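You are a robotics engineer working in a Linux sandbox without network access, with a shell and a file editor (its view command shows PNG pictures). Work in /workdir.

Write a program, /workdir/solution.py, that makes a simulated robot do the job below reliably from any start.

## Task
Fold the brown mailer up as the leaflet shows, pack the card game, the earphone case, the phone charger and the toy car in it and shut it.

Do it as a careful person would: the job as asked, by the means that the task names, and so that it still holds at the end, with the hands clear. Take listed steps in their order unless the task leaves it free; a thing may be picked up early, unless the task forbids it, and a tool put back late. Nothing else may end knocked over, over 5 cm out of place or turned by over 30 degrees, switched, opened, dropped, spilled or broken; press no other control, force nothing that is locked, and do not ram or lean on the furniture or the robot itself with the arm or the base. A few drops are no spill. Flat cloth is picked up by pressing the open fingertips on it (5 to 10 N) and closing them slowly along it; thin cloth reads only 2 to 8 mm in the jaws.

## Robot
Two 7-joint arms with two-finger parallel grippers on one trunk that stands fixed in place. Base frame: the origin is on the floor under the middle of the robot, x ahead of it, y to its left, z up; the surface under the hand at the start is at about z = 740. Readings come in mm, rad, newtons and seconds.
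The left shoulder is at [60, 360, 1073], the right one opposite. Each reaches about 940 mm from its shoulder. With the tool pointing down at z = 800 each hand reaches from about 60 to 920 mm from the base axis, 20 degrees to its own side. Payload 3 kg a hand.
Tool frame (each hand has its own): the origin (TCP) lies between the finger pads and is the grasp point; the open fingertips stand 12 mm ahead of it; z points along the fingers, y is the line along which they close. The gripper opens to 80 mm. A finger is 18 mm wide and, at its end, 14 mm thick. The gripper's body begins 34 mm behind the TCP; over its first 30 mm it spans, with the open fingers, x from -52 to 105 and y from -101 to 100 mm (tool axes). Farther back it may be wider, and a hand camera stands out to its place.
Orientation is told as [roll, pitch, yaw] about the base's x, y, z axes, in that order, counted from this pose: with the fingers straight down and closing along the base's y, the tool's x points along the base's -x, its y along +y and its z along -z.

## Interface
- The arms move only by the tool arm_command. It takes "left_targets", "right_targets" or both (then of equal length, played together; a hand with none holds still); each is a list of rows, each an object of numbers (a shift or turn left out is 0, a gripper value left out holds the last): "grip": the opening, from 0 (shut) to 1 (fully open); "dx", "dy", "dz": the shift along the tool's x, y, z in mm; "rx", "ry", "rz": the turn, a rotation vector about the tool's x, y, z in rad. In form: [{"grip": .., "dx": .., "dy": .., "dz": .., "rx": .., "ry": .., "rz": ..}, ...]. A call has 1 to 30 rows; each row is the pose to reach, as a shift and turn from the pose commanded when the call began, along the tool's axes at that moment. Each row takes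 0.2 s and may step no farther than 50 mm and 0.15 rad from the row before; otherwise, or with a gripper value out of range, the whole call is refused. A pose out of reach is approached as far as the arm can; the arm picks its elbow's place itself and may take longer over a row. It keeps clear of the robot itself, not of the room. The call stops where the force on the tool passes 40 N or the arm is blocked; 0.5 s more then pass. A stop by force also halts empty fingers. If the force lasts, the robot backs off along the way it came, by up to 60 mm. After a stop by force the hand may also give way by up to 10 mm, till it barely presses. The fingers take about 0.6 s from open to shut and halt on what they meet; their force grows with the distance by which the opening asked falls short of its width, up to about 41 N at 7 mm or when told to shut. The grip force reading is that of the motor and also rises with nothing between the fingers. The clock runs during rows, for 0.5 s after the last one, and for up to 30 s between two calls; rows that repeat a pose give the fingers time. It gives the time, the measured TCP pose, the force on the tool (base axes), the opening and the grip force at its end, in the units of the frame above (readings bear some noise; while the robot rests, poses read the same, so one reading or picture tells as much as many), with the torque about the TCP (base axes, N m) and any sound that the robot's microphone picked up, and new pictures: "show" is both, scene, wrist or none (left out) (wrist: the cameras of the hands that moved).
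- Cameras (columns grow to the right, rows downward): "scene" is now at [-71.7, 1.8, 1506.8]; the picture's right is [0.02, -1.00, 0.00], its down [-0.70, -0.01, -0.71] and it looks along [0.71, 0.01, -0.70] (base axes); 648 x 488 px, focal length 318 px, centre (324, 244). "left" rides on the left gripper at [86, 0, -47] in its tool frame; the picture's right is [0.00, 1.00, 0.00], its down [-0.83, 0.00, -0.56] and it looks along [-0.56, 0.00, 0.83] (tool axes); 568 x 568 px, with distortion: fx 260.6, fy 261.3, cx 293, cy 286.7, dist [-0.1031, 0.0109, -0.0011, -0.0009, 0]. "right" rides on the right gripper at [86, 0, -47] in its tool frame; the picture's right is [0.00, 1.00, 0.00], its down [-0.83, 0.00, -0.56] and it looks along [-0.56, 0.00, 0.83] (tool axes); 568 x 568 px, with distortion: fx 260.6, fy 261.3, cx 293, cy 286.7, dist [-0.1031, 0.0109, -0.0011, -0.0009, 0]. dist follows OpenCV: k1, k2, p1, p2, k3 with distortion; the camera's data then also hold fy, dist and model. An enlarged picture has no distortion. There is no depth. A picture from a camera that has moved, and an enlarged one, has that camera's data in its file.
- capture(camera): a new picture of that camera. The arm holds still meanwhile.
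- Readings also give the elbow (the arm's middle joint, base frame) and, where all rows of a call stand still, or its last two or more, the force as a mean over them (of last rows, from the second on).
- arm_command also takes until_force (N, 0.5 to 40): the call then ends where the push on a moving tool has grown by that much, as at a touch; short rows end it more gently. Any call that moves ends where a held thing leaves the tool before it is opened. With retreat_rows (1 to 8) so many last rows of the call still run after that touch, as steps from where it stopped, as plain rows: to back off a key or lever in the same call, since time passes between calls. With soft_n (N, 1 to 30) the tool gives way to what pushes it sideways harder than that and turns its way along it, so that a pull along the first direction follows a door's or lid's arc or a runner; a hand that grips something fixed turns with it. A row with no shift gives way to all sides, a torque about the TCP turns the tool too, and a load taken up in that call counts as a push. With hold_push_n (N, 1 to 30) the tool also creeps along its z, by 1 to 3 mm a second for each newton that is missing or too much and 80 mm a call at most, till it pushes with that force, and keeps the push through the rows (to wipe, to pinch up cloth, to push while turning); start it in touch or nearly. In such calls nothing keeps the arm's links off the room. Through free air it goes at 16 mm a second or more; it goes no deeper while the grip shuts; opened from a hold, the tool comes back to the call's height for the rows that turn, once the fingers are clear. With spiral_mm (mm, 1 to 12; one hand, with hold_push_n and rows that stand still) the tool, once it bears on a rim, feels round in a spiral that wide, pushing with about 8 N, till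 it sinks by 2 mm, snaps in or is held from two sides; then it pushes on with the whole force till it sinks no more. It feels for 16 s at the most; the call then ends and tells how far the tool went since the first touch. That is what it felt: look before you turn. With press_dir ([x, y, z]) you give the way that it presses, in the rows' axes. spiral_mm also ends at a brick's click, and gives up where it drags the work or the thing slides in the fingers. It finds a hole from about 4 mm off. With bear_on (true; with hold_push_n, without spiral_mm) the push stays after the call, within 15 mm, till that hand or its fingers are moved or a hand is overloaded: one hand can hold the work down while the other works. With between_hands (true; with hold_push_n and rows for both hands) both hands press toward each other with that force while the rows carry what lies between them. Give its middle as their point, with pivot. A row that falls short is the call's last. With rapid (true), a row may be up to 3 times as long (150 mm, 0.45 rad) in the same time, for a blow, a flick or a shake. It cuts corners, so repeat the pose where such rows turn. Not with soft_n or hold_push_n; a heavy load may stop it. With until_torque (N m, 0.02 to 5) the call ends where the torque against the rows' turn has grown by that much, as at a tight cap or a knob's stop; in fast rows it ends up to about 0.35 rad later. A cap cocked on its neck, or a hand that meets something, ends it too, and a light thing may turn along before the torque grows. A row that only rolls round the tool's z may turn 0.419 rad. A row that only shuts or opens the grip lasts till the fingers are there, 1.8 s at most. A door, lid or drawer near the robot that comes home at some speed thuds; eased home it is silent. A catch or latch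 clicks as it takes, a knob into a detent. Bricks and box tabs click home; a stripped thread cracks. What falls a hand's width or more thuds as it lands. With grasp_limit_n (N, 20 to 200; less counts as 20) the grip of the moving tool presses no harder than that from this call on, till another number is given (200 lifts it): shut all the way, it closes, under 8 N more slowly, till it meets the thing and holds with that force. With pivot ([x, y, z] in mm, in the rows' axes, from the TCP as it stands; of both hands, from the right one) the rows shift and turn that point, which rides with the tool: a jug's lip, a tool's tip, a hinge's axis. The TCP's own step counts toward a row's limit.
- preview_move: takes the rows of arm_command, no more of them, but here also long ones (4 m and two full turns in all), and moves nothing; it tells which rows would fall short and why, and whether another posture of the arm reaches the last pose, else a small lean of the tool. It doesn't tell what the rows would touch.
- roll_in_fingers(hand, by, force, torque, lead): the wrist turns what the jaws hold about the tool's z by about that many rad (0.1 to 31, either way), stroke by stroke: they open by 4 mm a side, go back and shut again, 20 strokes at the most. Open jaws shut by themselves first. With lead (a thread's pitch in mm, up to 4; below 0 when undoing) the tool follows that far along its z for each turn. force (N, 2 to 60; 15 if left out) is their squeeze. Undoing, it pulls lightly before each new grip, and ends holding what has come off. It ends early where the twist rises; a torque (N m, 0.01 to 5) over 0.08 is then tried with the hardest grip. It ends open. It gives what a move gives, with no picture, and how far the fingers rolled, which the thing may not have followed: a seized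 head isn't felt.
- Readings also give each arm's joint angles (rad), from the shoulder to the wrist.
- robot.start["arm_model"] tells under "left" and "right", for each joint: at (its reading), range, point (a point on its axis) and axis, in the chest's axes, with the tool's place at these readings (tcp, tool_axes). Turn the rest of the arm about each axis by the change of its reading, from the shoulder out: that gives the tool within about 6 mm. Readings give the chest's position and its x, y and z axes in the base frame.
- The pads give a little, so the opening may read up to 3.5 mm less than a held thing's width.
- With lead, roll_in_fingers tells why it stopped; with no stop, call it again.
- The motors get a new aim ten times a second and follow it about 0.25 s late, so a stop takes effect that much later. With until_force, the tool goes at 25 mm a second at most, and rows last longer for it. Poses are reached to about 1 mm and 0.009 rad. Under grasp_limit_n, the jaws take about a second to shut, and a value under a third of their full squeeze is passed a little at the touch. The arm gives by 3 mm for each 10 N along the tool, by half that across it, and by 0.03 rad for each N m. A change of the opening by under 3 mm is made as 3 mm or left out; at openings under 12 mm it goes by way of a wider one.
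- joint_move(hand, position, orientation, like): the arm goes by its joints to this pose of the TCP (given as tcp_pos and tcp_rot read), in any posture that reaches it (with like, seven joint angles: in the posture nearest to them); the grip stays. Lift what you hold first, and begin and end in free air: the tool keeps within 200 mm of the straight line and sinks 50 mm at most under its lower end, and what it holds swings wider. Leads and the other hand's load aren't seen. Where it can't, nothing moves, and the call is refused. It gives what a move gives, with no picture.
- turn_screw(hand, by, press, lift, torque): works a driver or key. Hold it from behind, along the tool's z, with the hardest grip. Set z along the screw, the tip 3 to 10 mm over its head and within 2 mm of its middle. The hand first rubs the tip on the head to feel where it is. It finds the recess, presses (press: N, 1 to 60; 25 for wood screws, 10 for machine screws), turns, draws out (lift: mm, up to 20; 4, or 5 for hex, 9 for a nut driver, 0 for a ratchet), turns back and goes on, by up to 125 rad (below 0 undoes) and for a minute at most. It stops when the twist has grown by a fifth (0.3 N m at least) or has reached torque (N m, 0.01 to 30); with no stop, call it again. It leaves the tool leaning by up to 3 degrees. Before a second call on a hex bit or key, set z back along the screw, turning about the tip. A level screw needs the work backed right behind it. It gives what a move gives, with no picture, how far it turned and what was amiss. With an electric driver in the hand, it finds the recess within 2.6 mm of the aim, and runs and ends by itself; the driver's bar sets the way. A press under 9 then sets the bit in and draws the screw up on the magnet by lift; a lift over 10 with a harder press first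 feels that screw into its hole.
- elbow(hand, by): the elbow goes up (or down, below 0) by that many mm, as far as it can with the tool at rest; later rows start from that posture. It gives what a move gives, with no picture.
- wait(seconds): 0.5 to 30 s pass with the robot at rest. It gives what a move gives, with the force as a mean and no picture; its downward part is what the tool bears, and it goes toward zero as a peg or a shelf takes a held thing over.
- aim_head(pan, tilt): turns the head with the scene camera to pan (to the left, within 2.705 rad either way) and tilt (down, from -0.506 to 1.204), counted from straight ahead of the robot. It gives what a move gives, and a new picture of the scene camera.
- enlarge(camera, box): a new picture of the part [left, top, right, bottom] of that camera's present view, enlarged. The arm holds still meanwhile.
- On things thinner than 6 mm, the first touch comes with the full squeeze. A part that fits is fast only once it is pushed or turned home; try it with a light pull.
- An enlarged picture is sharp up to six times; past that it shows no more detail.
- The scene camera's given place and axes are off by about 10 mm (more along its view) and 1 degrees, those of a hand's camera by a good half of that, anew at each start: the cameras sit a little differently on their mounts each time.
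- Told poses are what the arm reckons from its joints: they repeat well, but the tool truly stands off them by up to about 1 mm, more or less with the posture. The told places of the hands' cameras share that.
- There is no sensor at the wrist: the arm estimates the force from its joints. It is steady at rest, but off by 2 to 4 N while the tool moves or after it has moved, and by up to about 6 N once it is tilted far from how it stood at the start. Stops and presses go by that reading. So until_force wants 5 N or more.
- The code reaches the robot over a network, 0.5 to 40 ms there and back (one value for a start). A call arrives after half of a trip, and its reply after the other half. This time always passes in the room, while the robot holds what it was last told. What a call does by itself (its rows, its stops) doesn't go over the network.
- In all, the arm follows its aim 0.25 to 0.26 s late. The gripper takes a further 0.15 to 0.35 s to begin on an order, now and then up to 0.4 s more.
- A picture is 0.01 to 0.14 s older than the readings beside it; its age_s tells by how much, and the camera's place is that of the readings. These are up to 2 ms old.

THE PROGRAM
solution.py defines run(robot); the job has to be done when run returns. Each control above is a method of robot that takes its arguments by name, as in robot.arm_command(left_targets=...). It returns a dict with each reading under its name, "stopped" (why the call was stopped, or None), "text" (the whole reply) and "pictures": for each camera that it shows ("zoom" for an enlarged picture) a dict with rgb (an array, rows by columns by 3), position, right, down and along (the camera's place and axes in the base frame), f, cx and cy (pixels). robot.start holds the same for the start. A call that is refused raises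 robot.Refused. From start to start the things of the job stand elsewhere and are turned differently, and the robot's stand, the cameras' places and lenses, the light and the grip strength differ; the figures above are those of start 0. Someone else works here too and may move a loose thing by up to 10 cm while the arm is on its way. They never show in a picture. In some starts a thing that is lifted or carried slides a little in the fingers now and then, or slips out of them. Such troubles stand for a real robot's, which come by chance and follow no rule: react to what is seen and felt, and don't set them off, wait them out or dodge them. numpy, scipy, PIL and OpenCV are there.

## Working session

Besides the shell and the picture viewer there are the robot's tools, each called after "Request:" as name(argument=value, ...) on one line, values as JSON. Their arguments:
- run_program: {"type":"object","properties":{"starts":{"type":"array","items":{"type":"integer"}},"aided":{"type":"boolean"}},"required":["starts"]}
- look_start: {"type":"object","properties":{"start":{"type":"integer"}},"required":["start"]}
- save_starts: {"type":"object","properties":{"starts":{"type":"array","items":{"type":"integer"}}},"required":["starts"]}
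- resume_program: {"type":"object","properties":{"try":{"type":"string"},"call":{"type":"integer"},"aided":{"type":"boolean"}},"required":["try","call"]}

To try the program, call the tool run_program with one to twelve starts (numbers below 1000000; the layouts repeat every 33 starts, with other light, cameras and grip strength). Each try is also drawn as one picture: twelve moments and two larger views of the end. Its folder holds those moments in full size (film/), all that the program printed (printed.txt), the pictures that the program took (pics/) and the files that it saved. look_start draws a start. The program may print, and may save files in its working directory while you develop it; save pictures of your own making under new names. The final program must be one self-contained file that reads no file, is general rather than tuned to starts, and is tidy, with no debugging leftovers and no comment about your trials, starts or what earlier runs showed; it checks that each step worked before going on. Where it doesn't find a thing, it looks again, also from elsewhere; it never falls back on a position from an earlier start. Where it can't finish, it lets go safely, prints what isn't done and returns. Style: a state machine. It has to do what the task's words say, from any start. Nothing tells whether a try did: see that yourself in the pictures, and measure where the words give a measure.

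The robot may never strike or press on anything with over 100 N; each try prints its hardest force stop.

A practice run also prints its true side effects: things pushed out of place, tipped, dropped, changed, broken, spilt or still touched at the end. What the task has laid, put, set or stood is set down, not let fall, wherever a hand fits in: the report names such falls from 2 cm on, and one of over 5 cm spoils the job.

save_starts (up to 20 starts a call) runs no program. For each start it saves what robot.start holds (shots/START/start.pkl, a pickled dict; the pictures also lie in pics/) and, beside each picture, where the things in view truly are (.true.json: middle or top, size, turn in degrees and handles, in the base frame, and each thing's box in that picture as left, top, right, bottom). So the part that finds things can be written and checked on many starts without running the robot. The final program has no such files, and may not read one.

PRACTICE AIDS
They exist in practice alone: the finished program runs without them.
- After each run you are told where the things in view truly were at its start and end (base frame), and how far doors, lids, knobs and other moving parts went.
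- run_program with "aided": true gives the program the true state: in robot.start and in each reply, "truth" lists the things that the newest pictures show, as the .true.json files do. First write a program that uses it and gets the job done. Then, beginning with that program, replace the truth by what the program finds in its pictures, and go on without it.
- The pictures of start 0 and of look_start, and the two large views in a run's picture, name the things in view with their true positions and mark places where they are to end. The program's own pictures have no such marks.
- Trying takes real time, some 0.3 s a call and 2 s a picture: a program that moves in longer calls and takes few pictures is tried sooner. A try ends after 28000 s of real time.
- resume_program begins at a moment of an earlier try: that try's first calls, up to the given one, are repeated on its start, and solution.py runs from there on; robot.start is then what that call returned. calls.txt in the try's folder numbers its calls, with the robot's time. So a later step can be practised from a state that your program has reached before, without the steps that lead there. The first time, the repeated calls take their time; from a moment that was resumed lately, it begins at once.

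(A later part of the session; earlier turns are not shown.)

```bash
cd /workdir && cat src/f_job.py
```

```text
# ---------------------------------------------------------------- the job

LOOK_HEIGHT, HOVER = 250.0, 100.0
TABLE_AREA = (400, 900, -200, 600)
TRAY_AREA = (430, 950, -520, 200)
OVERHANG = 33.0


def both_sides(part, value):
    return {f"{name} {part}": value for name in HAND.values()}


def side_up(side):
    angles = {"front ear": 90, "back ear": 90, "wall": 90, "top": 82, "inner wall": 98}
    return {f"{HAND[side]} {part}": angle for part, angle in angles.items()}


class Job:
    """The state machine. Each state does one step, checks it and names the state that follows."""

    TO_DO = {"survey": "finding the mailer", "align": "laying the blank at the table's edge",
             "front": "folding the front wall", "back": "folding the back wall",
             "left_side": "folding the left side", "right_side": "folding the right side",
             "pack": "packing the four things", "wings": "folding the lid's wings",
             "shut": "shutting the lid", "press": "pressing the lid home"}
    AGAIN_FROM = {"shut": "wings", "press": "wings"}
    TRIES = 5

    def __init__(self, robot):
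        self.robot, self.arms = robot, Arms(robot)
        self.cameras = {name: Camera(name) for name in ("left", "right", "scene")}
        self.mailer = self.tray = self.edge = None
        self.loose, self.other_shapes = {}, []
        self.seen, self.packed, self.packer, self.disturbed = {}, [], None, False

    def run(self):
        state, failures, failed = "survey", Counter(), False
        while state != "done":
            try:
                if failed and state != "survey":
                    self.look()
                state, failed = getattr(self, state)(), False
            except (StepFailed, self.robot.Refused) as error:
                print(f"Trouble with {self.TO_DO[state]}: {error}")
                self.let_go()
                failures[state, len(self.packed)] += 1
                if failures[state, len(self.packed)] == self.TRIES:
                    names = list(self.TO_DO)
                    print("Not done:", ", ".join(self.TO_DO[name] for name in names[names.index(state):]))
                    return
                state, failed = self.AGAIN_FROM.get(state, state), True
        print("The mailer is folded, packed and shut.")

    # ------------------------------------------------------------ getting about

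    def go(self, targets, over=0.0):
        """Takes hands to poses in the base frame, by way of a height where one is given."""
        arms, ways = self.arms, {}
        for side, target in targets.items():
            begin, end = arms.here(side), to_frame(target, arms.place)
            ways[side] = [shifted(p, z=max(over - p.position[2], 0)) for p in (begin, end) if over] + [end, end]
        arms.move(ways, step=48)

    def lookout(self, side, middle, out=150.0, height=LOOK_HEIGHT):
        """A pose beside a point from which the hand's camera looks across it."""
        place = vec(np.clip(middle[0] - 20, 520, 680), middle[1], -90)
        return from_frame(within_reach(side, sided(side, (out, 0, height), 180, 12, 0, 80), place), place)

    def clear_height(self):
        return LOOK_HEIGHT - 15 if "back" in self.mailer else 0.0

    def go_to_lookouts(self, out, height):
        """An arm that has got twisted on its way there is set right, higher up."""
        targets = {side: self.lookout(side, self.middle(), out, height) for side in HAND}
        with suppress(FellShort):
            self.go(targets, self.clear_height())
        for side in filter(self.arms.is_twisted, HAND):
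            self.arms.move({side: [shifted(self.arms.here(side), z=80)]}, may_stop=True)
            with suppress(self.robot.Refused):
                self.arms.untwist(side, self.lookout(side, self.middle(), out + 40, 330))
        self.go(targets)

    def let_go(self):
        """Sets down an item that is still held, opens the jaws a little and draws both hands back."""
        arms = self.arms
        for side in HAND:
            try:
                if side == self.packer and arms.holds(side) and arms.gap(side) > 12:
                    arms.move({side: [shifted(arms.here(side), z=12 - arms.here(side).position[2])]}, step=5, until_force=7)
                wide = arms.here(side, min(arms.gap(side) + 12, 80))
                arms.move({side: [wide] * 3 + [drawn_back(wide, 60)] * bool(wide.position[2] < LOOK_HEIGHT - 30)}, step=15)
            except (StepFailed, self.robot.Refused) as error:
                print(f"The {HAND[side]} hand could not draw back: {error}")

    # ------------------------------------------------------------ looking

    def view(self, name):
        return View(self.cameras[name], self.robot.capture(camera=name)["pictures"][name])

    def head_view(self, pan):
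        return View(self.cameras["scene"], self.robot.aim_head(pan=pan, tilt=0.8)["pictures"]["scene"])

    def middle(self):
        return onto_table([(0, 20 if "back" in self.mailer else 55)], place_of(self.mailer))[0]

    def expect(self, shape, *other_shapes):
        """Notes how the mailer should be folded when it is next seen, and how else it may be."""
        self.mailer.update(shape)
        self.other_shapes = other_shapes

    def look(self):
        """Measures the mailer with both hands' cameras."""
        for out, height in ((150, LOOK_HEIGHT), (210, 330), (150, LOOK_HEIGHT)):
            self.go_to_lookouts(out, height)
            if self.measure([self.view(name) for name in HAND.values()]):
                return
            place, score = search(MAILER, self.mailer, self.view("scene"), is_brown, TABLE_AREA, range(0, 360, 6), 5)
            if score > 0.4:
                self.mailer = put_at(self.mailer, place)
        raise StepFailed("the mailer is not to be seen")

    def measure(self, views):
        def best_of(guesses):
            fits = [fit(MAILER, guess, views, dict(self.loose, x=15, y=15, yaw=6)) for guess in guesses]
            return max(fits, key=lambda result: result.share)

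        guesses = [dict(self.mailer, **shape) for shape in ({}, *self.other_shapes)]
        best = best_of(guesses)
        enough = 0.6 if "left wall" in self.mailer else 0.42
        if best.share < enough + 0.15:
            area, yaws = around(place_of(self.mailer), 130), self.mailer["yaw"] + np.arange(-40, 41, 4)
            best = best_of([best.state] + [put_at(guess, search(MAILER, guess, view, is_brown, area, yaws, 4)[0])
                                           for guess in guesses for view in views])
        if best.share < enough or max(best.spread["x"], best.spread["y"]) > 3:
            return False
        self.mailer, self.other_shapes = best.state, ()
        self.arms.place = place_of(best.state)
        return True

    def find_tray(self, view):
        """Finds the tray with the head's camera, which then turns to the right if need be."""
        for out in (380, 450):
            place, score = search(TRAY, {}, view, is_brown, TRAY_AREA, range(0, 180, 4), 4, 12)
            if score > 0.5 and np.linalg.norm(place[:2] - self.middle()) > 250:
                return place
            self.go({RIGHT: self.lookout(RIGHT, (540, -150), out)})
            view = self.head_view(-0.2)
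        raise StepFailed("the tray is not to be seen")

    def find_blank(self):
        """Finds the blank roughly with the head's camera, which looks about if need be."""
        view = self.view("scene")
        for enough, next_pan in ((0.62, 0.3), (0.5, -0.2), (0.5, 0.7), (0.45, 0.1), (0.4, 0.3)):
            view.balance((560, 900, -250, 600))
            place, score = search(MAILER, {}, view, is_brown, TABLE_AREA, range(0, 360, 6), 5)
            if score > enough:
                return place
            self.go({side: self.lookout(side, (540, 0), 450) for side in HAND})
            view = self.head_view(next_pan)
        raise StepFailed("the blank is not to be seen")

    def survey(self):
        """Sees the blank from four sides. Its known outline then tells how the cameras sit on their mounts."""
        place = self.find_blank()
        self.mailer = put_at({}, place)
        frame = vec(np.clip(self.middle()[0], 600, 720), min(self.middle()[1], 270), -90)
        self.go({side: from_frame(sided(side, (135, -130, 240), 90, 0, 0, 80), frame) for side in HAND})
        views = [self.view(name) for name in HAND.values()]
        for view in views:
            view.balance((place[0] - 100, place[0] + 220, place[1] - 450, place[1] + 450))
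        self.go({side: self.lookout(side, self.middle(), 170, 200) for side in HAND})
        views += [self.view(name) for name in HAND.values()]
        places = np.array([search(MAILER, {}, view, is_brown, around(place, 150), place[2] + np.arange(-30, 31, 3), 4)[0]
                           for view in views])
        places[:, 2] = place[2] + wrap(places[:, 2] - place[2])
        if (np.abs(places - np.median(places, 0)) < (25, 25, 10)).all(1).sum() < 3:
            raise StepFailed("the pictures do not agree on where the blank is")
        hands = [self.cameras[name] for name in HAND.values()]
        result = fit(MAILER, put_at({}, np.median(places, 0)), views, dict(x=20, y=20, yaw=5), (16, 10, 6, 4, 3, 3), hands)
        edges = [edge for view in views[:2] if (edge := find_table_edge(view, result.state["x"] + 20))]
        if result.share < 0.55 or len(edges) < 2 or abs(np.subtract(*edges) @ (1, 200)) > 10:
            raise StepFailed("the blank's outline or the table's edge is unclear")
        self.mailer, self.edge = result.state, np.mean(edges, 0)
        self.arms.place = place_of(self.mailer)
        view = self.view("scene")
        self.calibrate_head(view)
        self.tray = self.find_tray(view)
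        return "align"

    def calibrate_head(self, view):
        yaws = self.mailer["yaw"] + np.arange(-6, 7, 3)
        place, _ = search(MAILER, {}, view, is_brown, around(place_of(self.mailer), 90), yaws, 4)
        view.camera.mount[:3] += view.axes @ vec(*(place_of(self.mailer) - place)[:2], 0)
        fit(MAILER, self.mailer, [view], dict(x=0.1), (6, 4, 3, 3), [view.camera])

    # ------------------------------------------------------------ moving the mailer

    def edge_at(self, y):
        return self.edge[0] + self.edge[1] * y

    def lies_at(self, station):
        x, y, yaw = place_of(self.mailer) - station
        return abs(x) < 7 and abs(y) < 16 and abs(wrap(yaw)) < 3

    def edge_station(self):
        """Where the blank's left part hangs over the table's edge, and whether it lies there."""
        yaw = 2 - np.degrees(self.edge[1])
        places = np.array([(self.edge_at(y) + OVERHANG, y, yaw) for y in range(0, 400, 10)])
        poses = Rehearsal((fold_front,), (fold_back,)).poses
        station = choose_station(put_at({}, (0, 0, 0)), poses, self.tray, places, (places[0, 0], 150, yaw))
        return station, self.lies_at(station)

    def bring(self, poses, ideal_yaw, keep_free=np.zeros((0, 2)), yaws=range(-135, -55, 5)):
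        """Carries the box to a place on the table where these poses can be taken."""
        edge = self.edge_at(200)
        places = np.vstack([combinations(edge + np.arange(62, 160, 10), range(0, 400, 10), yaws), place_of(self.mailer)])
        places = places[onto_table(MAILER["base"].outline, places)[..., 0].min(1) > edge]
        self.carry(choose_station(self.mailer, poses, self.tray, places, (570, 100, ideal_yaw), keep_free))

    def carry(self, station):
        arms = self.arms
        for _ in range(3):
            if self.lies_at(station):
                return
            grips = [Grip(side, 0, 4, 16) if self.packed else Grip(side, 30, 4, 36) for side in (RIGHT, LEFT)]
            routes = [choose_route(self.mailer, {grip.side: [on_front_wall(grip)]}, self.tray, station, self.edge_at(200))
                      for grip in grips]
            costs = [cost + overreach(grip.side, [on_front_wall(grip)], place_of(self.mailer))[0].clip(0) ** 2
                     for grip, (_, cost) in zip(grips, routes)]
            choice = int(costs[1] + 5 < costs[0])
            grip, route = grips[choice], routes[choice][0]
            farthest = grip.side * np.max(grip.side * np.r_[route[:, 1], self.mailer["y"]])
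            self.go({-grip.side: self.lookout(-grip.side, (560, farthest), 310)})
            self.go({grip.side: from_frame(on_front_wall(grip, 90, 180, grip.opening), arms.place)})
            self.hold(grip)
            carry_box(arms, grip, route)
            self.mailer = put_at(self.mailer, arms.place)
            leave_box(arms, grip)
            self.look()

    def hold(self, grip):
        take_box(self.arms, grip, self.mailer["front"])
        if self.arms.gap(grip.side) > 8:
            raise StepFailed("the jaws did not close on the front wall")

    def drag_toward(self, station):
        """Slides the blank with the fingertips of both hands, which can turn it too, or else of the left one."""
        place = place_of(self.mailer)
        change = np.clip(wrap(station[2] - place[2]), -60, 60)
        goal = vec(station[0] + 0.7 * max(abs(wrap(station[2] - place[2])) - 25, 0), station[1], place[2] + change)
        for lean in (18, -18):
            tips = {LEFT: drag_tip(LEFT, place[2] + change / 2, 18), RIGHT: drag_tip(RIGHT, place[2] + change / 2, lean)}
            if overreach(RIGHT, [tips[RIGHT]], place)[0] <= 0:
                break
        else:
            tips, goal = {LEFT: drag_tip(LEFT, place[2], 18, 0)}, vec(station[0] + 30, station[1] + 30, place[2])
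            self.go({RIGHT: self.lookout(RIGHT, goal, 310)})
        poses = {side: [tip] for side, tip in tips.items()}
        if (goal[:2] != station[:2]).any():
            goal = choose_station(self.mailer, poses, self.tray, goal + combinations((-20, 0), range(0, 200, 10), [0]), goal)
        drag_blank(self.arms, tips, choose_route(self.mailer, poses, self.tray, goal, self.edge_at(200))[0])
        self.mailer = put_at(self.mailer, self.arms.place)
        self.look()

    def align(self):
        """Brings the blank to the table's edge, in as many goes as it takes."""
        for _ in range(7):
            station, there = self.edge_station()
            if there:
                return "front"
            if self.mailer.get("front", 0) > 40:
                self.carry(station)
            else:
                self.drag_toward(station)
        raise StepFailed("the blank does not follow the fingers")

    # ------------------------------------------------------------ folding

    def front(self):
        if self.mailer.get("front", 0) < 72:
            self.align()
            self.loose.update(both_sides("front ear", 15), front=12)
            self.expect(dict(both_sides("front ear", -14), front=84),
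                        *(dict(both_sides("front ear", 0), front=angle) for angle in (82, 55, 28, 0)))
            fold_front(self.arms)
            self.look()
        if self.mailer["front"] < 68:
            raise StepFailed("the front wall does not stay up")
        return "back"

    def back(self):
        if self.mailer.get("back", 0) < 82:
            self.align()
            self.loose.update(both_sides("back ear", 15), **both_sides("wing", 5), back=10, lid=12, tuck=8)
            self.expect(dict(both_sides("back ear", -24), back=90, lid=-12),
                        *(dict(both_sides("back ear", -angle / 8), back=angle, lid=-angle / 6) for angle in (72, 50, 25, 0)))
            fold_back(self.arms)
            self.look()
        if self.mailer["back"] < 72:
            raise StepFailed("the back wall does not stay up")
        return "left_side"

    def left_side(self):
        self.fold_side(LEFT, Grip(RIGHT, 69, 31, 36))
        return "right_side"

    def right_side(self):
        self.fold_side(RIGHT, Grip(LEFT, 57, 31, 36))
        return "pack"

    def fold_ears(self, side):
        arms = self.arms
        fold_front_ear(arms, side)
        for farther_back in (0, 15, 30):
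            fold_back_ear(arms, side, self.mailer[f"{HAND[side]} back ear"] - farther_back)
            pinched = arms.gap(side) > 1.5
            if pinched:
                draw_back_wall_in(arms, side)
            leave_ear(arms, side)
            if pinched:
                return
        raise StepFailed("the back ear does not stand along the side")

    def fold_side(self, side, grip):
        arms = self.arms
        steps = (take_box, grip), (fold_front_ear, side), (fold_back_ear, side, -30), (roll_side, side), (latch_side, side)
        self.bring(Rehearsal(*steps).poses, -90 + 6 * side)
        self.hold(grip)
        self.fold_ears(side)
        arms.clicks = 0
        roll_side(arms, side)
        for reach in (115, 119, 123):
            if arms.clicks < 2:
                latch_side(arms, side, reach)
        leave_side(arms, side)
        leave_box(arms, grip)
        if not arms.clicks:
            raise StepFailed("the tabs did not click into their slots")
        self.mailer.update(side_up(side), front=90, back=90)
        self.loose.update(front=4, back=4)
        for part in side_up(side):
            self.loose.pop(part, None)
        self.look()

    # ------------------------------------------------------------ packing and shutting

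    def look_for(self, item):
        """Looks over the tray, and if the item is not there, over the table round it and beside the box."""
        side, box = self.packer, place_of(self.mailer)
        beside = onto_table([(170 * np.sign(into_frame(self.tray, box)[0]), -10)], box)[0]
        for middle, reach in ((self.tray[:2], 110), (beside, 150), (self.tray[:2], 220)):
            frame = vec(*middle, 0)
            self.go({side: from_frame(within_reach(side, pose((-30, 0, 235), tool(), 80), frame), frame)}, LOOK_HEIGHT)
            view = self.view(HAND[side])
            self.seen = {other.name: spot(other, view, around(middle, reach)) for other in ITEMS[len(self.packed):]}
            if self.seen[item.name]:
                return
        raise StepFailed(f"the {item.name} is not to be seen")

    def take(self, item):
        """Hovers over the item until a picture shows it right under the fingers, picks it up and returns it as held."""
        arms, side, box = self.arms, self.packer, place_of(self.mailer)
        for _ in range(6):
            if not self.seen.get(item.name):
                self.look_for(item)
            item = self.seen.pop(item.name)
            x, y = into_frame(item.place, box)
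            if abs(x) < 118 + item.width / 2 and abs(y) < 90:
                arms.place = box
                slide_item(arms, side, item, x, y)
                continue
            place = item.place + (0, 0, 180 * (into_frame(SHOULDER[side], item.place)[0] > 0))
            in_tray = (np.abs(into_frame(place, self.tray)) < TRAY_SIZE[:2] / 2).all()
            item = reached_for(side, item._replace(place=place, floor=TRAY_FLOOR * in_tray), box)
            self.go({side: from_frame(on_item(item, HOVER), place)})
            found = spot(item, self.view(HAND[side]), around(place, 70))
            twist = found and wrap(2 * (found.place[2] - place[2])) / 2
            if found and np.linalg.norm(found.place[:2] - place[:2]) < 15 and abs(twist) < 20:
                arms.place, self.disturbed = vec(*found.place[:2], place[2] + twist), True
                pick_item(arms, side, found)
                return found
            self.seen[item.name] = found
        raise StepFailed(f"the {item.name} does not stay in sight")

    def check_box(self, item):
        """Looks into the box, with the hand above it, and notes the item as packed if it lies there."""
        views = [self.view(HAND[self.packer]), self.view(HAND[-self.packer])]
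        self.measure(views)
        found = spot(item, views[0].in_frame(place_of(self.mailer)), (-74, 74, -30, 30), light=0.6)
        if found:
            x, half = found.place[0], np.abs(cos_sin(found.place[2])) @ (found.length, found.width) / 2
            self.packed.append((x - half, x + half, resting_height(self.packed, x, half - 3) + found.height))
            self.disturbed = False
        return bool(found)

    def pack(self):
        """Puts the next item in the box, unless it has already fallen in."""
        arms, item = self.arms, with_free_place(ITEMS[len(self.packed)], self.packed)
        if not self.packed and not self.disturbed:
            self.packer = LEFT if self.tray[1] > -45 else RIGHT
            behind_lid = combinations(np.linspace(-170, 170, 7), np.linspace(-100, 400, 9))
            self.bring({self.packer: [in_box(with_free_place(each, []), 20) for each in ITEMS]}, -92, behind_lid, range(-115, -30, 5))
        side = self.packer
        self.go({-side: self.lookout(LEFT, self.middle(), 240) if side == RIGHT else self.lookout(RIGHT, self.tray, 380)},
                self.clear_height())
        if self.disturbed:
            self.go({side: from_frame(opened(in_box(item, 110 - item.floor), 60), place_of(self.mailer))}, LOOK_HEIGHT)
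        if not (self.disturbed and self.check_box(item)):
            item = with_free_place(self.take(item), self.packed)
            arms.place = place_of(self.mailer)
            put_item(arms, side, item)
            if not self.check_box(item):
                raise StepFailed(f"the {item.name} is not to be seen in the box")
        if len(self.packed) == len(ITEMS):
            arms.move({side: [arms.here(side)]}, grasp_limit_n=200)
            self.look()
            return "wings"
        following = self.seen.get(ITEMS[len(self.packed)].name)
        way = round_the_lid(into_frame(following.place if following else self.tray, arms.place), 125, 125)
        arms.move({side: way[:0:-1]}, step=48)
        return "pack"

    def slope(self):
        return 180 - self.mailer["back"] - self.mailer["lid"]

    def wing_angles(self, sides):
        return {side: self.mailer[f"{HAND[side]} wing"] for side in sides}

    def wings(self):
        """Bends both wings until they stand half way in."""
        if self.slope() < 60:
            return "press"
        steps = (fork_wings, 105), (push_wings, dict.fromkeys(HAND, 22), 105), (clamp_wings, dict.fromkeys(HAND, 55), 105)
        self.bring(Rehearsal(*steps, (fold_tuck, 105), (lower_lid,)).poses, -92)
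        if max(self.wing_angles(HAND).values()) < 12:
            fork_wings(self.arms, self.slope())
            self.expect(both_sides("wing", 22))
            self.look()
        if max(self.wing_angles(HAND).values()) < 50:
            push_wings(self.arms, self.wing_angles(HAND), self.slope())
            self.expect(both_sides("wing", 57))
            self.look()
        return "shut"

    def take_lid(self):
        """Clamps both wings on the lid. If the jaws' gap tells that one is not flat, it is bent again while the other is held."""
        arms, sides = self.arms, list(HAND)
        for tries_left in (2, 1, 0):
            clamp_wings(arms, self.wing_angles(sides), self.slope())
            sides = [side for side in sides if not 1.5 < arms.gap(side) < 14]
            self.expect({f"{name} wing": 42 if side in sides else 102 for side, name in HAND.items()})
            if not sides:
                return
            if len(sides) == 2 or not tries_left:
                leave_wings(arms, HAND, self.slope())
                raise StepFailed("a wing does not fold flat")
            leave_wings(arms, sides, self.slope())
            push_wings(arms, self.wing_angles(sides), self.slope())
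            self.expect({f"{HAND[sides[0]]} wing": 57})

    def shut(self):
        self.take_lid()
        fold_tuck(self.arms, self.slope())
        self.expect(dict(lid=90, tuck=90), *(dict(lid=angle, tuck=55) for angle in (70, 45, 20, 0)))
        lower_lid(self.arms)
        self.look()
        return "press"

    def press(self):
        """Sees to it that the lid is home."""
        if 60 < self.mailer["lid"] < 84:
            press_lid(self.arms)
            self.look()
        if self.mailer["lid"] < 84:
            raise StepFailed("the lid does not stay shut")
        return "done"


def run(robot):
    Job(robot).run()
```

```bash
cd /workdir && cat src/d_moves.py
```

```text
# ---------------------------------------------------------------- sliding the flat blank

def drag_tip(side, yaw, lean, aside=100):
    """Shut fingers that bear on the blank with one corner. Both hands are abreast when the blank has the yaw given."""
    across = turn(z=-yaw)
    axes = across @ tool(180 - 90 * side, lean)
    return pose(vec(15, 30, 0.3) + across @ vec(0, -aside * side, 0), axes, 0, (0, 14 * np.sign(-axes[2, 1]), 12))


def drag_blank(arms, tips, route):
    arms.move({side: [shifted(tip, z=z) for z in (70, 9, 0)] for side, tip in tips.items()}, step=(45, 30, 5))
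    arms.follow(tips, route, step=14)
    arms.move({side: [shifted(arms.here(side), z=z) for z in (12, 70)] for side in tips}, step=(10, 40))


# ---------------------------------------------------------------- front and back wall
# A crease springs back by about half, so every flap is bent well past the angle at which it is to stay.
# These two folds are made with the blank's left part over the table's edge, where a finger gets under it.

def front_push(angle):
    """Shut fingers under the front wall's edge, and from 60 degrees on against its outer face."""
    c, s = cos_sin(angle)
    lean = np.interp(angle, (100, 170), (30, 28))
    axes = tool(90, np.interp(angle, (40, 80), (-8, 0)), -lean)
    if angle <= 60:
        return pose((-70, -48.5 - 58 * c - 1.5 * s, -12.4 + 58 * s - 1.5 * c), axes, 0, FAR_EDGE)
    r = np.interp(angle, (60, 120, 180), (42, 46, 47))
    rise = max(0, 18 * cos_sin(angle + lean - 180)[1])
    return pose((-70, -56.5 - r * c - 1.5 * s, 1.5 + r * s - 1.5 * c + rise), axes, 0, FAR_EDGE)


def fold_front(arms, most=147):
    def hold(z):
        return pose((30, 7, z), tool(270, 0, 26), 50, CAMERA_EDGE)

    def finger(y, z):
        return pose((-70, y, z), tool(90, -8, -30), 0, FAR_EDGE)

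    arms.move({LEFT: [hold(90), hold(45), hold(9), hold(5), hold(-5)],
               RIGHT: [finger(-130, 100), finger(-128, 55), finger(-126, 10), finger(-122, -8), finger(-112, -21)]},
              step=(40, 40, 20, 10, 6))
    angles = (0, 10, 20, 30, 40, 50, 60, 75, 90, 105, 120, 135, most)
    arms.move({RIGHT: [finger(-106.5, -21)] + [front_push(angle) for angle in angles]}, step=12)
    arms.wait(6)
    arms.move({RIGHT: [front_push(angle) for angle in (140, 120, 100, 80)] + [finger(-110, 75)]}, step=20)
    arms.move({LEFT: [hold(20), shifted(hold(80), y=90)], RIGHT: [finger(-112, 85), finger(-150, 130)]}, step=(10, 40))


def back_finger(y, z, lean, x=-62):
    return pose((x, y, z), tool(270, np.interp(x, (-60, -30), (-9, 0)), lean), 0, FAR_EDGE)


def back_push(angle, x=-62, lean=None):
    """Shut fingers under the back wall's top crease, and from 40 degrees on against its outer face."""
    c, s = cos_sin(angle)
    lean = lean or np.interp(angle, (0, 20, 45, 90), (45, 55, 62, 55))
    if angle <= 40:
        return back_finger(49.5 + 58 * c + 1.5 * s, -5.5 + 58 * s - 1.5 * c, lean, x)
    r = np.interp(angle, (40, 90, 150), (47, 45, 47))
    return back_finger(56.5 + r * c + 1.5 * s, 1.5 + r * s - 1.5 * c, lean, x)


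def fold_back(arms, most=162):
    """The left hand lifts the lid by its far end, slides down it to the back wall and pushes that over."""
    def hold(y, z, lean=24):
        return pose((45, y, z), tool(90, 0, -lean), 50, CAMERA_EDGE)

    arms.move({RIGHT: [hold(-40, 95), hold(5, 80), hold(-5, 30), hold(-18, 9), hold(-18, 5), hold(-18, -6)],
               LEFT: [back_finger(y, z, 30) for y, z in ((270, 120), (290, 75), (290, 45), (289, 10), (285, -8), (275, -21))]},
              step=(40, 40, 40, 20, 10, 6))
    arms.move({LEFT: [back_finger(*row) for row in (
        (268, -21, 30), (266, 5, 30), (260, 45, 30), (244, 88, 40), (220, 125, 52), (185, 150, 60),
        (155, 110, 60), (132, 60, 58), (120, 20, 52), (116, -5, 48))]}, step=[25] * 8 + [15, 10])
    arms.move({LEFT: [back_finger(107, -5, 48)] + [back_push(angle) for angle in (10, 20, 30, 40, 52, 65, 80)]}, step=14)
    arms.move({LEFT: [back_push(*row) for row in ((92, -60, 49), (105, -50, 42), (118, -30, 39), (128, -6, 38), (136, -8, 37))],
               RIGHT: [hold(-18, -6, lean) for lean in (25, 26, 27, 28, 29)]}, step=12)
    arms.move({LEFT: [back_push(angle, -8, 36) for angle in (138, 141, 144, 146)],
               RIGHT: [hold(*row) for row in ((-16, 10, 29), (-10, 30, 30), (-8, 55, 32), (-4, 80, 35), (0, 88, 36),
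                                              (-50, 80, 36), (-120, 80, 36), (-190, 110, 25))]},
              step=(14, 14, 14, 14, 14, 40, 40, 40))
    arms.move({LEFT: [back_push(angle, -8, lean) for angle, lean in ((148, 31), (153, 26), (158, 22), (most, 18))]}, step=1)
    arms.wait(10)
    arms.move({LEFT: [back_push(angle, -8, lean) for angle, lean in ((155, 22), (140, 30), (120, 37), (100, 38), (80, 38))]
               + [back_finger(115, 40, 38, -8), back_finger(215, 70, 38, -8)]}, step=25)


# ---------------------------------------------------------------- holding and carrying the box

Grip = namedtuple("Grip", "side x lean opening")


def on_front_wall(grip, angle=90.0, above=0.0, gap=0):
    """Jaws astride the front wall, x from its middle, with the hand leaning out to its own side."""
    c, s = cos_sin(angle)
    x, r = grip.x + above * np.tan(np.radians(grip.lean)), 41 + above
    return sided(grip.side, (x, -56.5 - r * c, 1.5 + r * s), 180, grip.lean, angle - 90, gap)


def take_box(arms, grip, angle=90.0):
    way = [on_front_wall(grip, angle, above, grip.opening) for above in (90, 40, 0)]
    way += [on_front_wall(grip, angle)] * 3 + [on_front_wall(grip)]
    arms.move({grip.side: way}, step=(45, 40, 20, 10, 10, 10, 10))


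def leave_box(arms, grip):
    wide = arms.here(grip.side, min(grip.opening, 30))
    arms.move({grip.side: [wide, wide, wide, drawn_back(wide, 65)]}, step=25)


def carry_box(arms, grip, route):
    """Takes the held box along a route of places, just off the table."""
    arms.follow({grip.side: shifted(arms.here(grip.side, 0), z=4)}, route, step=[12] + [30] * (len(route) - 1))
    arms.move({grip.side: [shifted(arms.here(grip.side, 0), z=-4)]})


# ---------------------------------------------------------------- ears and side walls

def front_ear_push(side, angle, clear=0.0):
    c, s = cos_sin(angle)
    r, d = np.interp(angle, (0, 40, 150), (44, 39, 38)), np.interp(angle, (0, 90, 165), (14, 13, 12)) + clear
    yaw, out = (np.interp(angle, (0, 120), values) for values in ((150, 138), (20, 8)))
    return sided(side, (90 + r * c + d * s, -56.5 + r * s - d * c, 32), yaw, out, 0, 0)


def back_ear_push(side, angle, clear=0.0):
    c, s = cos_sin(angle)
    d, r, z, yaw, out, back = (np.interp(angle, (15, 60, 140), values) for values in (
        (19, 14, 10), (44, 39, 38), (28, 33, 34), (180, 152, 110), (34, 26, 7), (-22, -12, -13)))
    return sided(side, (90 + r * c + (d + clear) * s, 60 - r * s + (d + clear) * c, z), yaw, out, back, 0)


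def fold_front_ear(arms, side):
    arms.move({side: [sided(side, (150, -90, 100), 150, 20, 0, 0), front_ear_push(side, 0, 18)]})
    arms.move({side: [front_ear_push(side, angle) for angle in (0, 20, 40, 60, 80, 100, 120, 140, 155, 166)]}, step=14)
    arms.move({side: [shifted(front_ear_push(side, 155, 2), z=45)]}, step=30)


def ear_pinch(side, y, z, gap):
    return sided(side, (91, y, z), 90, 0, -5, gap)


def fold_back_ear(arms, side, angle):
    """Gets behind the back ear, which stands at the angle given, pushes it round onto its wall and then pinches it."""
    x, y = vec(78, 84) + 53 * cos_sin(-min(angle, -20))
    arms.move({side: [sided(side, (150, 10, 85), 165, 30, -10, 0)]
               + [sided(side, at, 180, 34, -22, 0) for at in ((180, 75, 50), (170, y + 3, 32), (x, y, 28))]}, step=30)
    arms.move({side: [back_ear_push(side, angle) for angle in (-20, 0, 20, 40, 60, 80, 100, 120, 140, 155, 170, 180)]}, step=14)
    arms.move({side: [shifted(back_ear_push(side, 165, 2), z=45)] + [ear_pinch(side, 25, 88, 44)] * 2
               + [ear_pinch(side, 36, 40, gap) for gap in (44, 0, 0, 0, 0)]}, step=25)


def draw_back_wall_in(arms, side):
    arms.move({side: [swung(ear_pinch(side, 36, 40, 0), vec(0, 56.5, 1.5), x=angle) for angle in (6, 12, 16, 20)]}, until_force=12)


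def leave_ear(arms, side):
    wide = arms.here(side, 30)
    arms.move({side: [wide, wide, wide, shifted(wide, z=70)]}, step=25)


def on_inner_wall(wall, folds, r):
    """The point (x, z) of the inner wall's outer face, r from its crease, given the wall's and the two top folds' angles."""
    return (vec(93.3, 1.5) + 58 * cos_sin(wall) + 7 * cos_sin(wall + folds / 2)
            + r * cos_sin(wall + folds) + 1.5 * cos_sin(wall + folds - 90))


def side_finger(side, at, lean, gap, corner):
    """The inner finger at a point (x, z): its pad for corner 0, its back for corner 14."""
    return sided(side, (at[0], -5, at[1]), 90, lean, -7, gap, (0, gap / 2 + corner, 12))


def roll_side(arms, side):
    """The holding hand tips the box so that a finger gets under the side's end. That finger rolls it up and over."""
    grip = arms.here(-side, 0)

    def tipped(angle):
        return swung(grip, vec(-93 * side, 0, 0), y=-angle * side)

    def finger(*at):
        return side_finger(side, at, 22, 0, 14)

    arms.move({side: [finger(232, 90), finger(232, 40), finger(228, 22), finger(219, 15), finger(207, 15)],
               -side: [grip, tipped(6.5)]}, step=(40, 40, 12, 12, 12))
    way = [finger(207, 22)] + [finger(*on_inner_wall(*angles, 57) - (5, 9)) for angles in ((16, 13), (24, 20))]
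    way += [side_finger(side, on_inner_wall(wall, folds, r), lean, gap, corner) for wall, folds, r, lean, gap, corner in (
        (34, 28, 47, 25, 10, 14), (45, 36, 47, 25, 25, 14), (58, 48, 47, 25, 40, 14), (70, 60, 47, 25, 55, 14),
        (82, 72, 46, 25, 62, 12), (90, 85, 45, 25, 62, 6), (90, 100, 44, 22, 60, 0))]
    arms.move({side: way, -side: [tipped(5), grip]}, step=12)
    way = []
    for folds, lean in ((115, 14), (130, 5), (145, -4), (158, -10)):
        at = on_inner_wall(90, folds, 42)
        way.append(side_finger(side, at, lean, (98.5 - at[0]) / cos_sin(lean)[0] + 1, 0))
    way += [sided(side, (x, -5, 25), 90, lean, -7, gap) for x, lean, gap in (
        (88, -7, 19), (89, -4, 14), (90.5, -1, 9), (90.5, 0, 4), (90.5, 0, 4), (90.5, 0, 4))]
    arms.move({side: way}, step=[8] * 4 + [3] * 6)


def latch_side(arms, side, reach=115):
    """The inner finger pushes the inner wall out and down till its tabs meet their slots."""
    def jaws(x, z):
        return sided(side, (x, -28, z), 90, 0, 0, 30)

    arms.move({side: [arms.here(side, 30), jaws(92, 27), jaws(reach, 27), jaws(reach, 20), jaws(reach, 10), jaws(reach, 10),
                      jaws(95, 12), jaws(89.8, 27)]}, step=(10, 20, 5, 3, 3, 3, 6, 10))


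def leave_side(arms, side):
    arms.move({side: [sided(side, (89.8, -20, 100), 90, 0, 0, 30)]})


# ---------------------------------------------------------------- packing

# An item's x is where it belongs in the box. Its place and floor tell where it lies, or is to lie, and
# its lean how the hand stands over it.
Item = namedtuple("Item", "name looks_like length width height bevel grip_depth x place floor lean", defaults=[None, 0, (0, 0)])
ITEMS = (Item("card game", is_green, 68, 45, 17, 0, 10, -34),
         Item("earphone case", blackness, 58, 44, 20, 4.5, 12, 33),
         Item("toy car", is_red, 70, 30, 19, 4, 15, -34),
         Item("phone charger", whiteness, 46, 36, 20, 2.5, 15, 33))


def on_item(item, above=0.0, slack=10):
    """Jaws astride the item, in its own frame."""
    at = (0, 0, item.floor + item.height - item.grip_depth)
    return drawn_back(pose(at, tool(0, *item.lean), item.width + slack), above)


def pick_item(arms, side, item):
    grip = on_item(item)
    for slack in (10, 34):
        arms.move({side: [on_item(item, 45, slack)] * 2}, step=14)
        arms.move({side: [opened(grip, None)]}, step=8, until_force=9)
        short = arms.here(side).position[2] - grip.position[2]
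        if short < item.grip_depth - 2:
            break
    else:
        raise StepFailed(f"a finger came down on the {item.name} or its neighbour")
    if short > 2:
        arms.move({side: [arms.here(side, item.width + 2)] * 2})
        arms.move({side: [opened(grip, None)]}, step=8, until_force=9)
    arms.move({side: [arms.here(side, 0)]}, grasp_limit_n=25)
    carry_item(arms, side, item, [shifted(arms.here(side), z=z) for z in (15, 35)], (8, 20))


def carry_item(arms, side, item, way, step):
    stopped = arms.gap(side) > 12 and arms.move({side: way}, step, may_stop=True)
    if arms.gap(side) <= 12:
        raise StepFailed(f"the {item.name} is not between the fingers")
    if stopped:
        arms.move({side: way[-stopped:]}, 8)


def slide_item(arms, side, item, x, y):
    """Takes an item that lies close beside the box by its ends and slides it away."""
    out = np.sign(x)
    grip = sided(out, (abs(x) + 3, y, item.height - 7), 180, 25, 0, 80)
    arms.move({side: [shifted(drawn_back(grip, 100), z=140), drawn_back(grip, 100), drawn_back(grip, 45)]}, step=(45, 40, 14))
    arms.move({side: [grip]}, step=8, until_force=9)
    arms.move({side: [arms.here(side, 0)]}, grasp_limit_n=25)
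    away = shifted(arms.here(side), 155 * out - x, 0, 1)
    arms.move({side: [away] + [opened(away, 80)] * 4 + [drawn_back(away, 100)]}, step=[10] * 5 + [25])


def resting_height(packed, x, half_width):
    """Packed holds the span in x and the top of all that lies in the box."""
    return max([3.0] + [top for left, right, top in packed if left < x + half_width and x - half_width < right])


def with_free_place(item, packed):
    """The item with the place where it comes to lie low, as near to its usual one as may be."""
    options = [item._replace(x=x, floor=resting_height(packed, x, item.width / 2 + 2)) for x in range(-40, 41)]
    return min(options, key=lambda option: option.floor + abs(option.x - item.x) / 5)


def in_box(item, above):
    """The held item over its place. For the lower layer the hand leans so that it clears the side wall."""
    lean = -6 * np.sign(item.x) if item.floor < 10 and abs(item.x) > 20 else 0
    return pose((item.x, 2, item.floor + item.height / 2 + above), tool(90, lean, item.lean[0]), None,
                (0, 0, 12 - item.grip_depth + item.height / 2))


def round_the_lid(far, first, last, lean=0.0):
    """The way from a point beside the box to its open top, in front of the lid and its wing, between two heights."""
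    x, y = far[:2]
    points = [(x, y)] + ([(max(0.8 * x, 240), -10)] if y > -10 else []) + [(min(x, 200), min(0.5 * y, -10))]
    return [pose((*point, z), tool(90, 0, lean)) for point, z in zip(points, np.linspace(first, last, len(points)))]


def put_item(arms, side, item):
    start = arms.here(side).position
    way = round_the_lid(start, start[2] + 10, 70 + item.height - item.grip_depth, item.lean[0])
    carry_item(arms, side, item, way + [in_box(item, 72 - item.floor)], 35)
    arms.move({side: [in_box(item, -2)]}, step=5, until_force=7)
    if arms.here(side).position[2] - in_box(item, 0).position[2] > 30:
        raise StepFailed(f"the {item.name} met something above its place")
    wide = arms.here(side, arms.gap(side) + 9)
    arms.move({side: [wide, wide, wide, drawn_back(wide, 25), in_box(item, 110 - item.floor)]}, step=(10, 10, 10, 12, 30))


# ---------------------------------------------------------------- wings, tuck flap and lid
# The lid's slope is 0 when it is shut and 90 when it stands upright.

LID_HINGE = vec(0, 56.5, 59.4)


def rising(slope):
    c, s = cos_sin(slope)
    return vec(0, -c, s)


def with_lid(p, slope):
    """A pose that is given for the upright lid, taken along to another slope."""
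    return swung(p, LID_HINGE, x=90 - slope)


def wing_fork(side, angle, slope, gap, r=31, up=70):
    astride = sided(side, LID_HINGE + (82 + r, 0, up), 180, 25, 0, gap)
    return with_lid(swung(astride, LID_HINGE + (82 * side, 0, 0), z=-side * angle), slope)


def on_wing(angle, r):
    """The point of a wing's outer face r from its crease: its x, and how far in front of the lid."""
    c, s = cos_sin(angle)
    return vec(82 + r * c + 1.5 * s, r * s - 1.5 * c)


def wing_jaws(side, x, ahead, gap, slope, up=70):
    """Jaws across the lid's side edge, told by the front pad's upper corner."""
    out = np.interp(x, (84, 130), (69, 45))
    return with_lid(sided(side, LID_HINGE + (x, -ahead, up), 180, out, 0, gap, (-9, gap / 2, 12)), slope)


def wing_push(side, angle, slope, clear=0.0):
    """Shut fingers against the wing's free edge, and past the square against its outer face."""
    x, ahead = on_wing(angle, 49) - (0, 3) if angle <= 90 else on_wing(angle, 32) + (0, 14)
    return wing_jaws(side, x + clear, ahead, 0, slope)


def wing_grasp(side, angle, slope, clear=0.0):
    """The front finger's tip on the wing's outer face, while the rear finger comes up behind the lid."""
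    x, ahead = on_wing(angle, 38) - (0, 14) if angle <= 90 else on_wing(angle, np.interp(angle, (90, 150), (24, 33)))
    return wing_jaws(side, x + clear, ahead, ahead + np.interp(angle, (105, 135), (20, 2)), slope)


def wing_clamp(side, slope, up=70):
    return opened(wing_jaws(side, 52, 4.5, 6, slope, up), 0)


def fork_wings(arms, slope):
    """Both hands take the flat wings loosely between their jaws and twist them forward."""
    def both(make, rows, step):
        arms.move({side: [make(side, *row) for row in rows] for side in HAND}, step=step)

    both(sided, [((200, 50, 190), 180, 25, 10, 50)], 45)
    both(wing_fork, [(0, slope, 50, 85, 85), (0, slope, 50)], (40, 25))
    both(wing_fork, [(angle, slope, 6) for angle in (0, 0, 0, 0, 7, 14, 21, 28, 35, 42, 49, 55)], 40)
    both(wing_fork, [(42, slope - 3, 6), (30, slope - 3, 20), (22, slope - 3, 36), (15, slope - 3, 36, 80, 75)], 20)


def swing_wings(arms, contact, wings, most, slope):
    """The hands come in from the sides and take each wing from its present angle to the one given."""
    arms.move({side: [contact(side, angle, slope, clear) for clear in (55, 55, 55, 30, 12)]
               + [contact(side, between, slope) for between in np.linspace(angle, most, 13)]
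               for side, angle in wings.items()}, step=[45] * 3 + [20, 12] + [8] * 13)


def push_wings(arms, wings, slope):
    swing_wings(arms, wing_push, wings, 112, slope)
    arms.wait(2)
    arms.move({side: [wing_push(side, angle, slope, clear) for angle, clear in ((100, 0), (85, 0), (70, 0), (55, 2), (55, 45))]
               for side in wings}, step=[10] * 4 + [25])


def clamp_wings(arms, wings, slope):
    """Folds the wings flat on the lid between the jaws."""
    swing_wings(arms, wing_grasp, wings, 162, slope)
    arms.move({side: [wing_clamp(side, slope)] * 4 for side in wings})


def leave_wings(arms, sides, slope):
    rows = (52, 12, 20), (55, 24, 36), (60, 40, 52), (62, 56, 68), (62, 56, 68), (105, 56, 68)
    arms.move({side: [wing_jaws(side, *row, slope) for row in rows] + [wing_jaws(side, 145, 50, 62, slope, 85)]
               for side in sides}, step=(6, 6, 8, 8, 8, 20, 30))


def across_lid(lean, out=24):
    return turn(x=-lean) @ tool(180, out)


def on_tuck(angle, slope, r):
    return LID_HINGE + 110 * rising(slope) + r * rising(slope - angle) + 1.5 * rising(slope - angle + 90)


def tuck_push(angle, slope, lean, r, corner):
    """The front finger on the tuck flap: its pad for corner 0, its back for corner 14."""
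    return pose(on_tuck(angle, slope, r), across_lid(lean), 38, (9, 19 + corner, 12))


def straddle(angle, slope, lean):
    """Jaws over the lid's front crease, with one fingertip on the tuck flap and one on the lid."""
    normal = rising(slope + 90)
    rear = on_tuck(angle, slope, 0) - LID_HINGE + 38 * rising(180 + lean)
    return tuck_push(angle, slope, lean, (1.5 - rear @ normal) / (rising(slope - angle) @ normal), 0)


def lid_push(slope, r, lean, gap, above=0.0):
    return pose(LID_HINGE + r * rising(slope) + (1.5 + above) * rising(slope + 90), across_lid(lean), gap, (9, -gap / 2, 12))


def backstop(y, z):
    """Open fingers behind the back wall."""
    return pose((0, y, z), turn(y=-15) @ tool(270, 0, 28), 70, FAR_EDGE)


def fold_tuck(arms, slope):
    """Both hands stand the lid upright. The right one then bends the tuck flap over, while the left one holds the lid."""
    arms.move({side: [wing_clamp(side, between, 68.5) for between in np.linspace(slope, 90, 5)] for side in HAND}, step=5)
    arms.wait(3)
    leave_wings(arms, [RIGHT], 90)
    first = tuck_push(0, 90, 5, 43, 14)
    arms.move({RIGHT: [pose((140, 80, 215), across_lid(5, 40), 38), pose((80, 105, 235), across_lid(5), 38),
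                       shifted(first, y=14, z=22), shifted(first, y=10)]}, step=(40, 40, 30, 15))
    way = [tuck_push(angle, 90, *row) for angle, *row in (
        (0, 5, 43, 14), (15, 7, 43, 14), (30, 9, 44, 14), (45, 11, 45, 14), (60, 13, 46, 14), (76, 15, 47, 14), (95, 17, 37, 0))]
    arms.move({RIGHT: way + [straddle(108, 90, 18), straddle(112, 90, 18)]}, step=7)
    leave_wings(arms, [LEFT], 90)


def lower_lid(arms):
    """The right hand takes the lid down and leads the tuck flap in; the left one keeps the box from sliding."""
    arms.move({RIGHT: [straddle(112, *row) for row in ((82, 13), (74, 7), (66, 1), (58, -6), (50, -13), (44, -19))]}, step=8)
    arms.move({LEFT: [pose((-170, 110, 150), tool(350, -25, 15), 70), pose((-130, 105, 100), tool(300, -18, 20), 70),
                      shifted(backstop(80, 50), x=-25), backstop(72, 39), backstop(58, 39)]}, step=(40, 40, 40, 25, 8))
    way = [straddle(*row) for row in ((116, 40, -22), (120, 35, -24), (122, 30, -24), (121, 26, -24), (117, 22, -24))]
    way += [lid_push(slope, r, -24, gap) for slope, r, gap in ((20, 73, 46), (17, 72, 56), (13, 71, 64), (8, 70, 64))]
    arms.move({RIGHT: way + [lid_push(0, 69, -20, 64), lid_push(0, 69, -20, 64, -5)]}, step=[5] * 10 + [3])
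    arms.move({RIGHT: [lid_push(0, 69, -20, 64, above) for above in (10, 90)],
               LEFT: [backstop(70, 48), shifted(backstop(85, 110), x=-70)]}, step=(8, 30))


def press_lid(arms):
    arms.move({RIGHT: [lid_push(0, 80, -20, 64, above) for above in (110, 45, 10, -4, -4, 10, 90)]}, step=(45, 30, 8, 3, 3, 8, 30))
```

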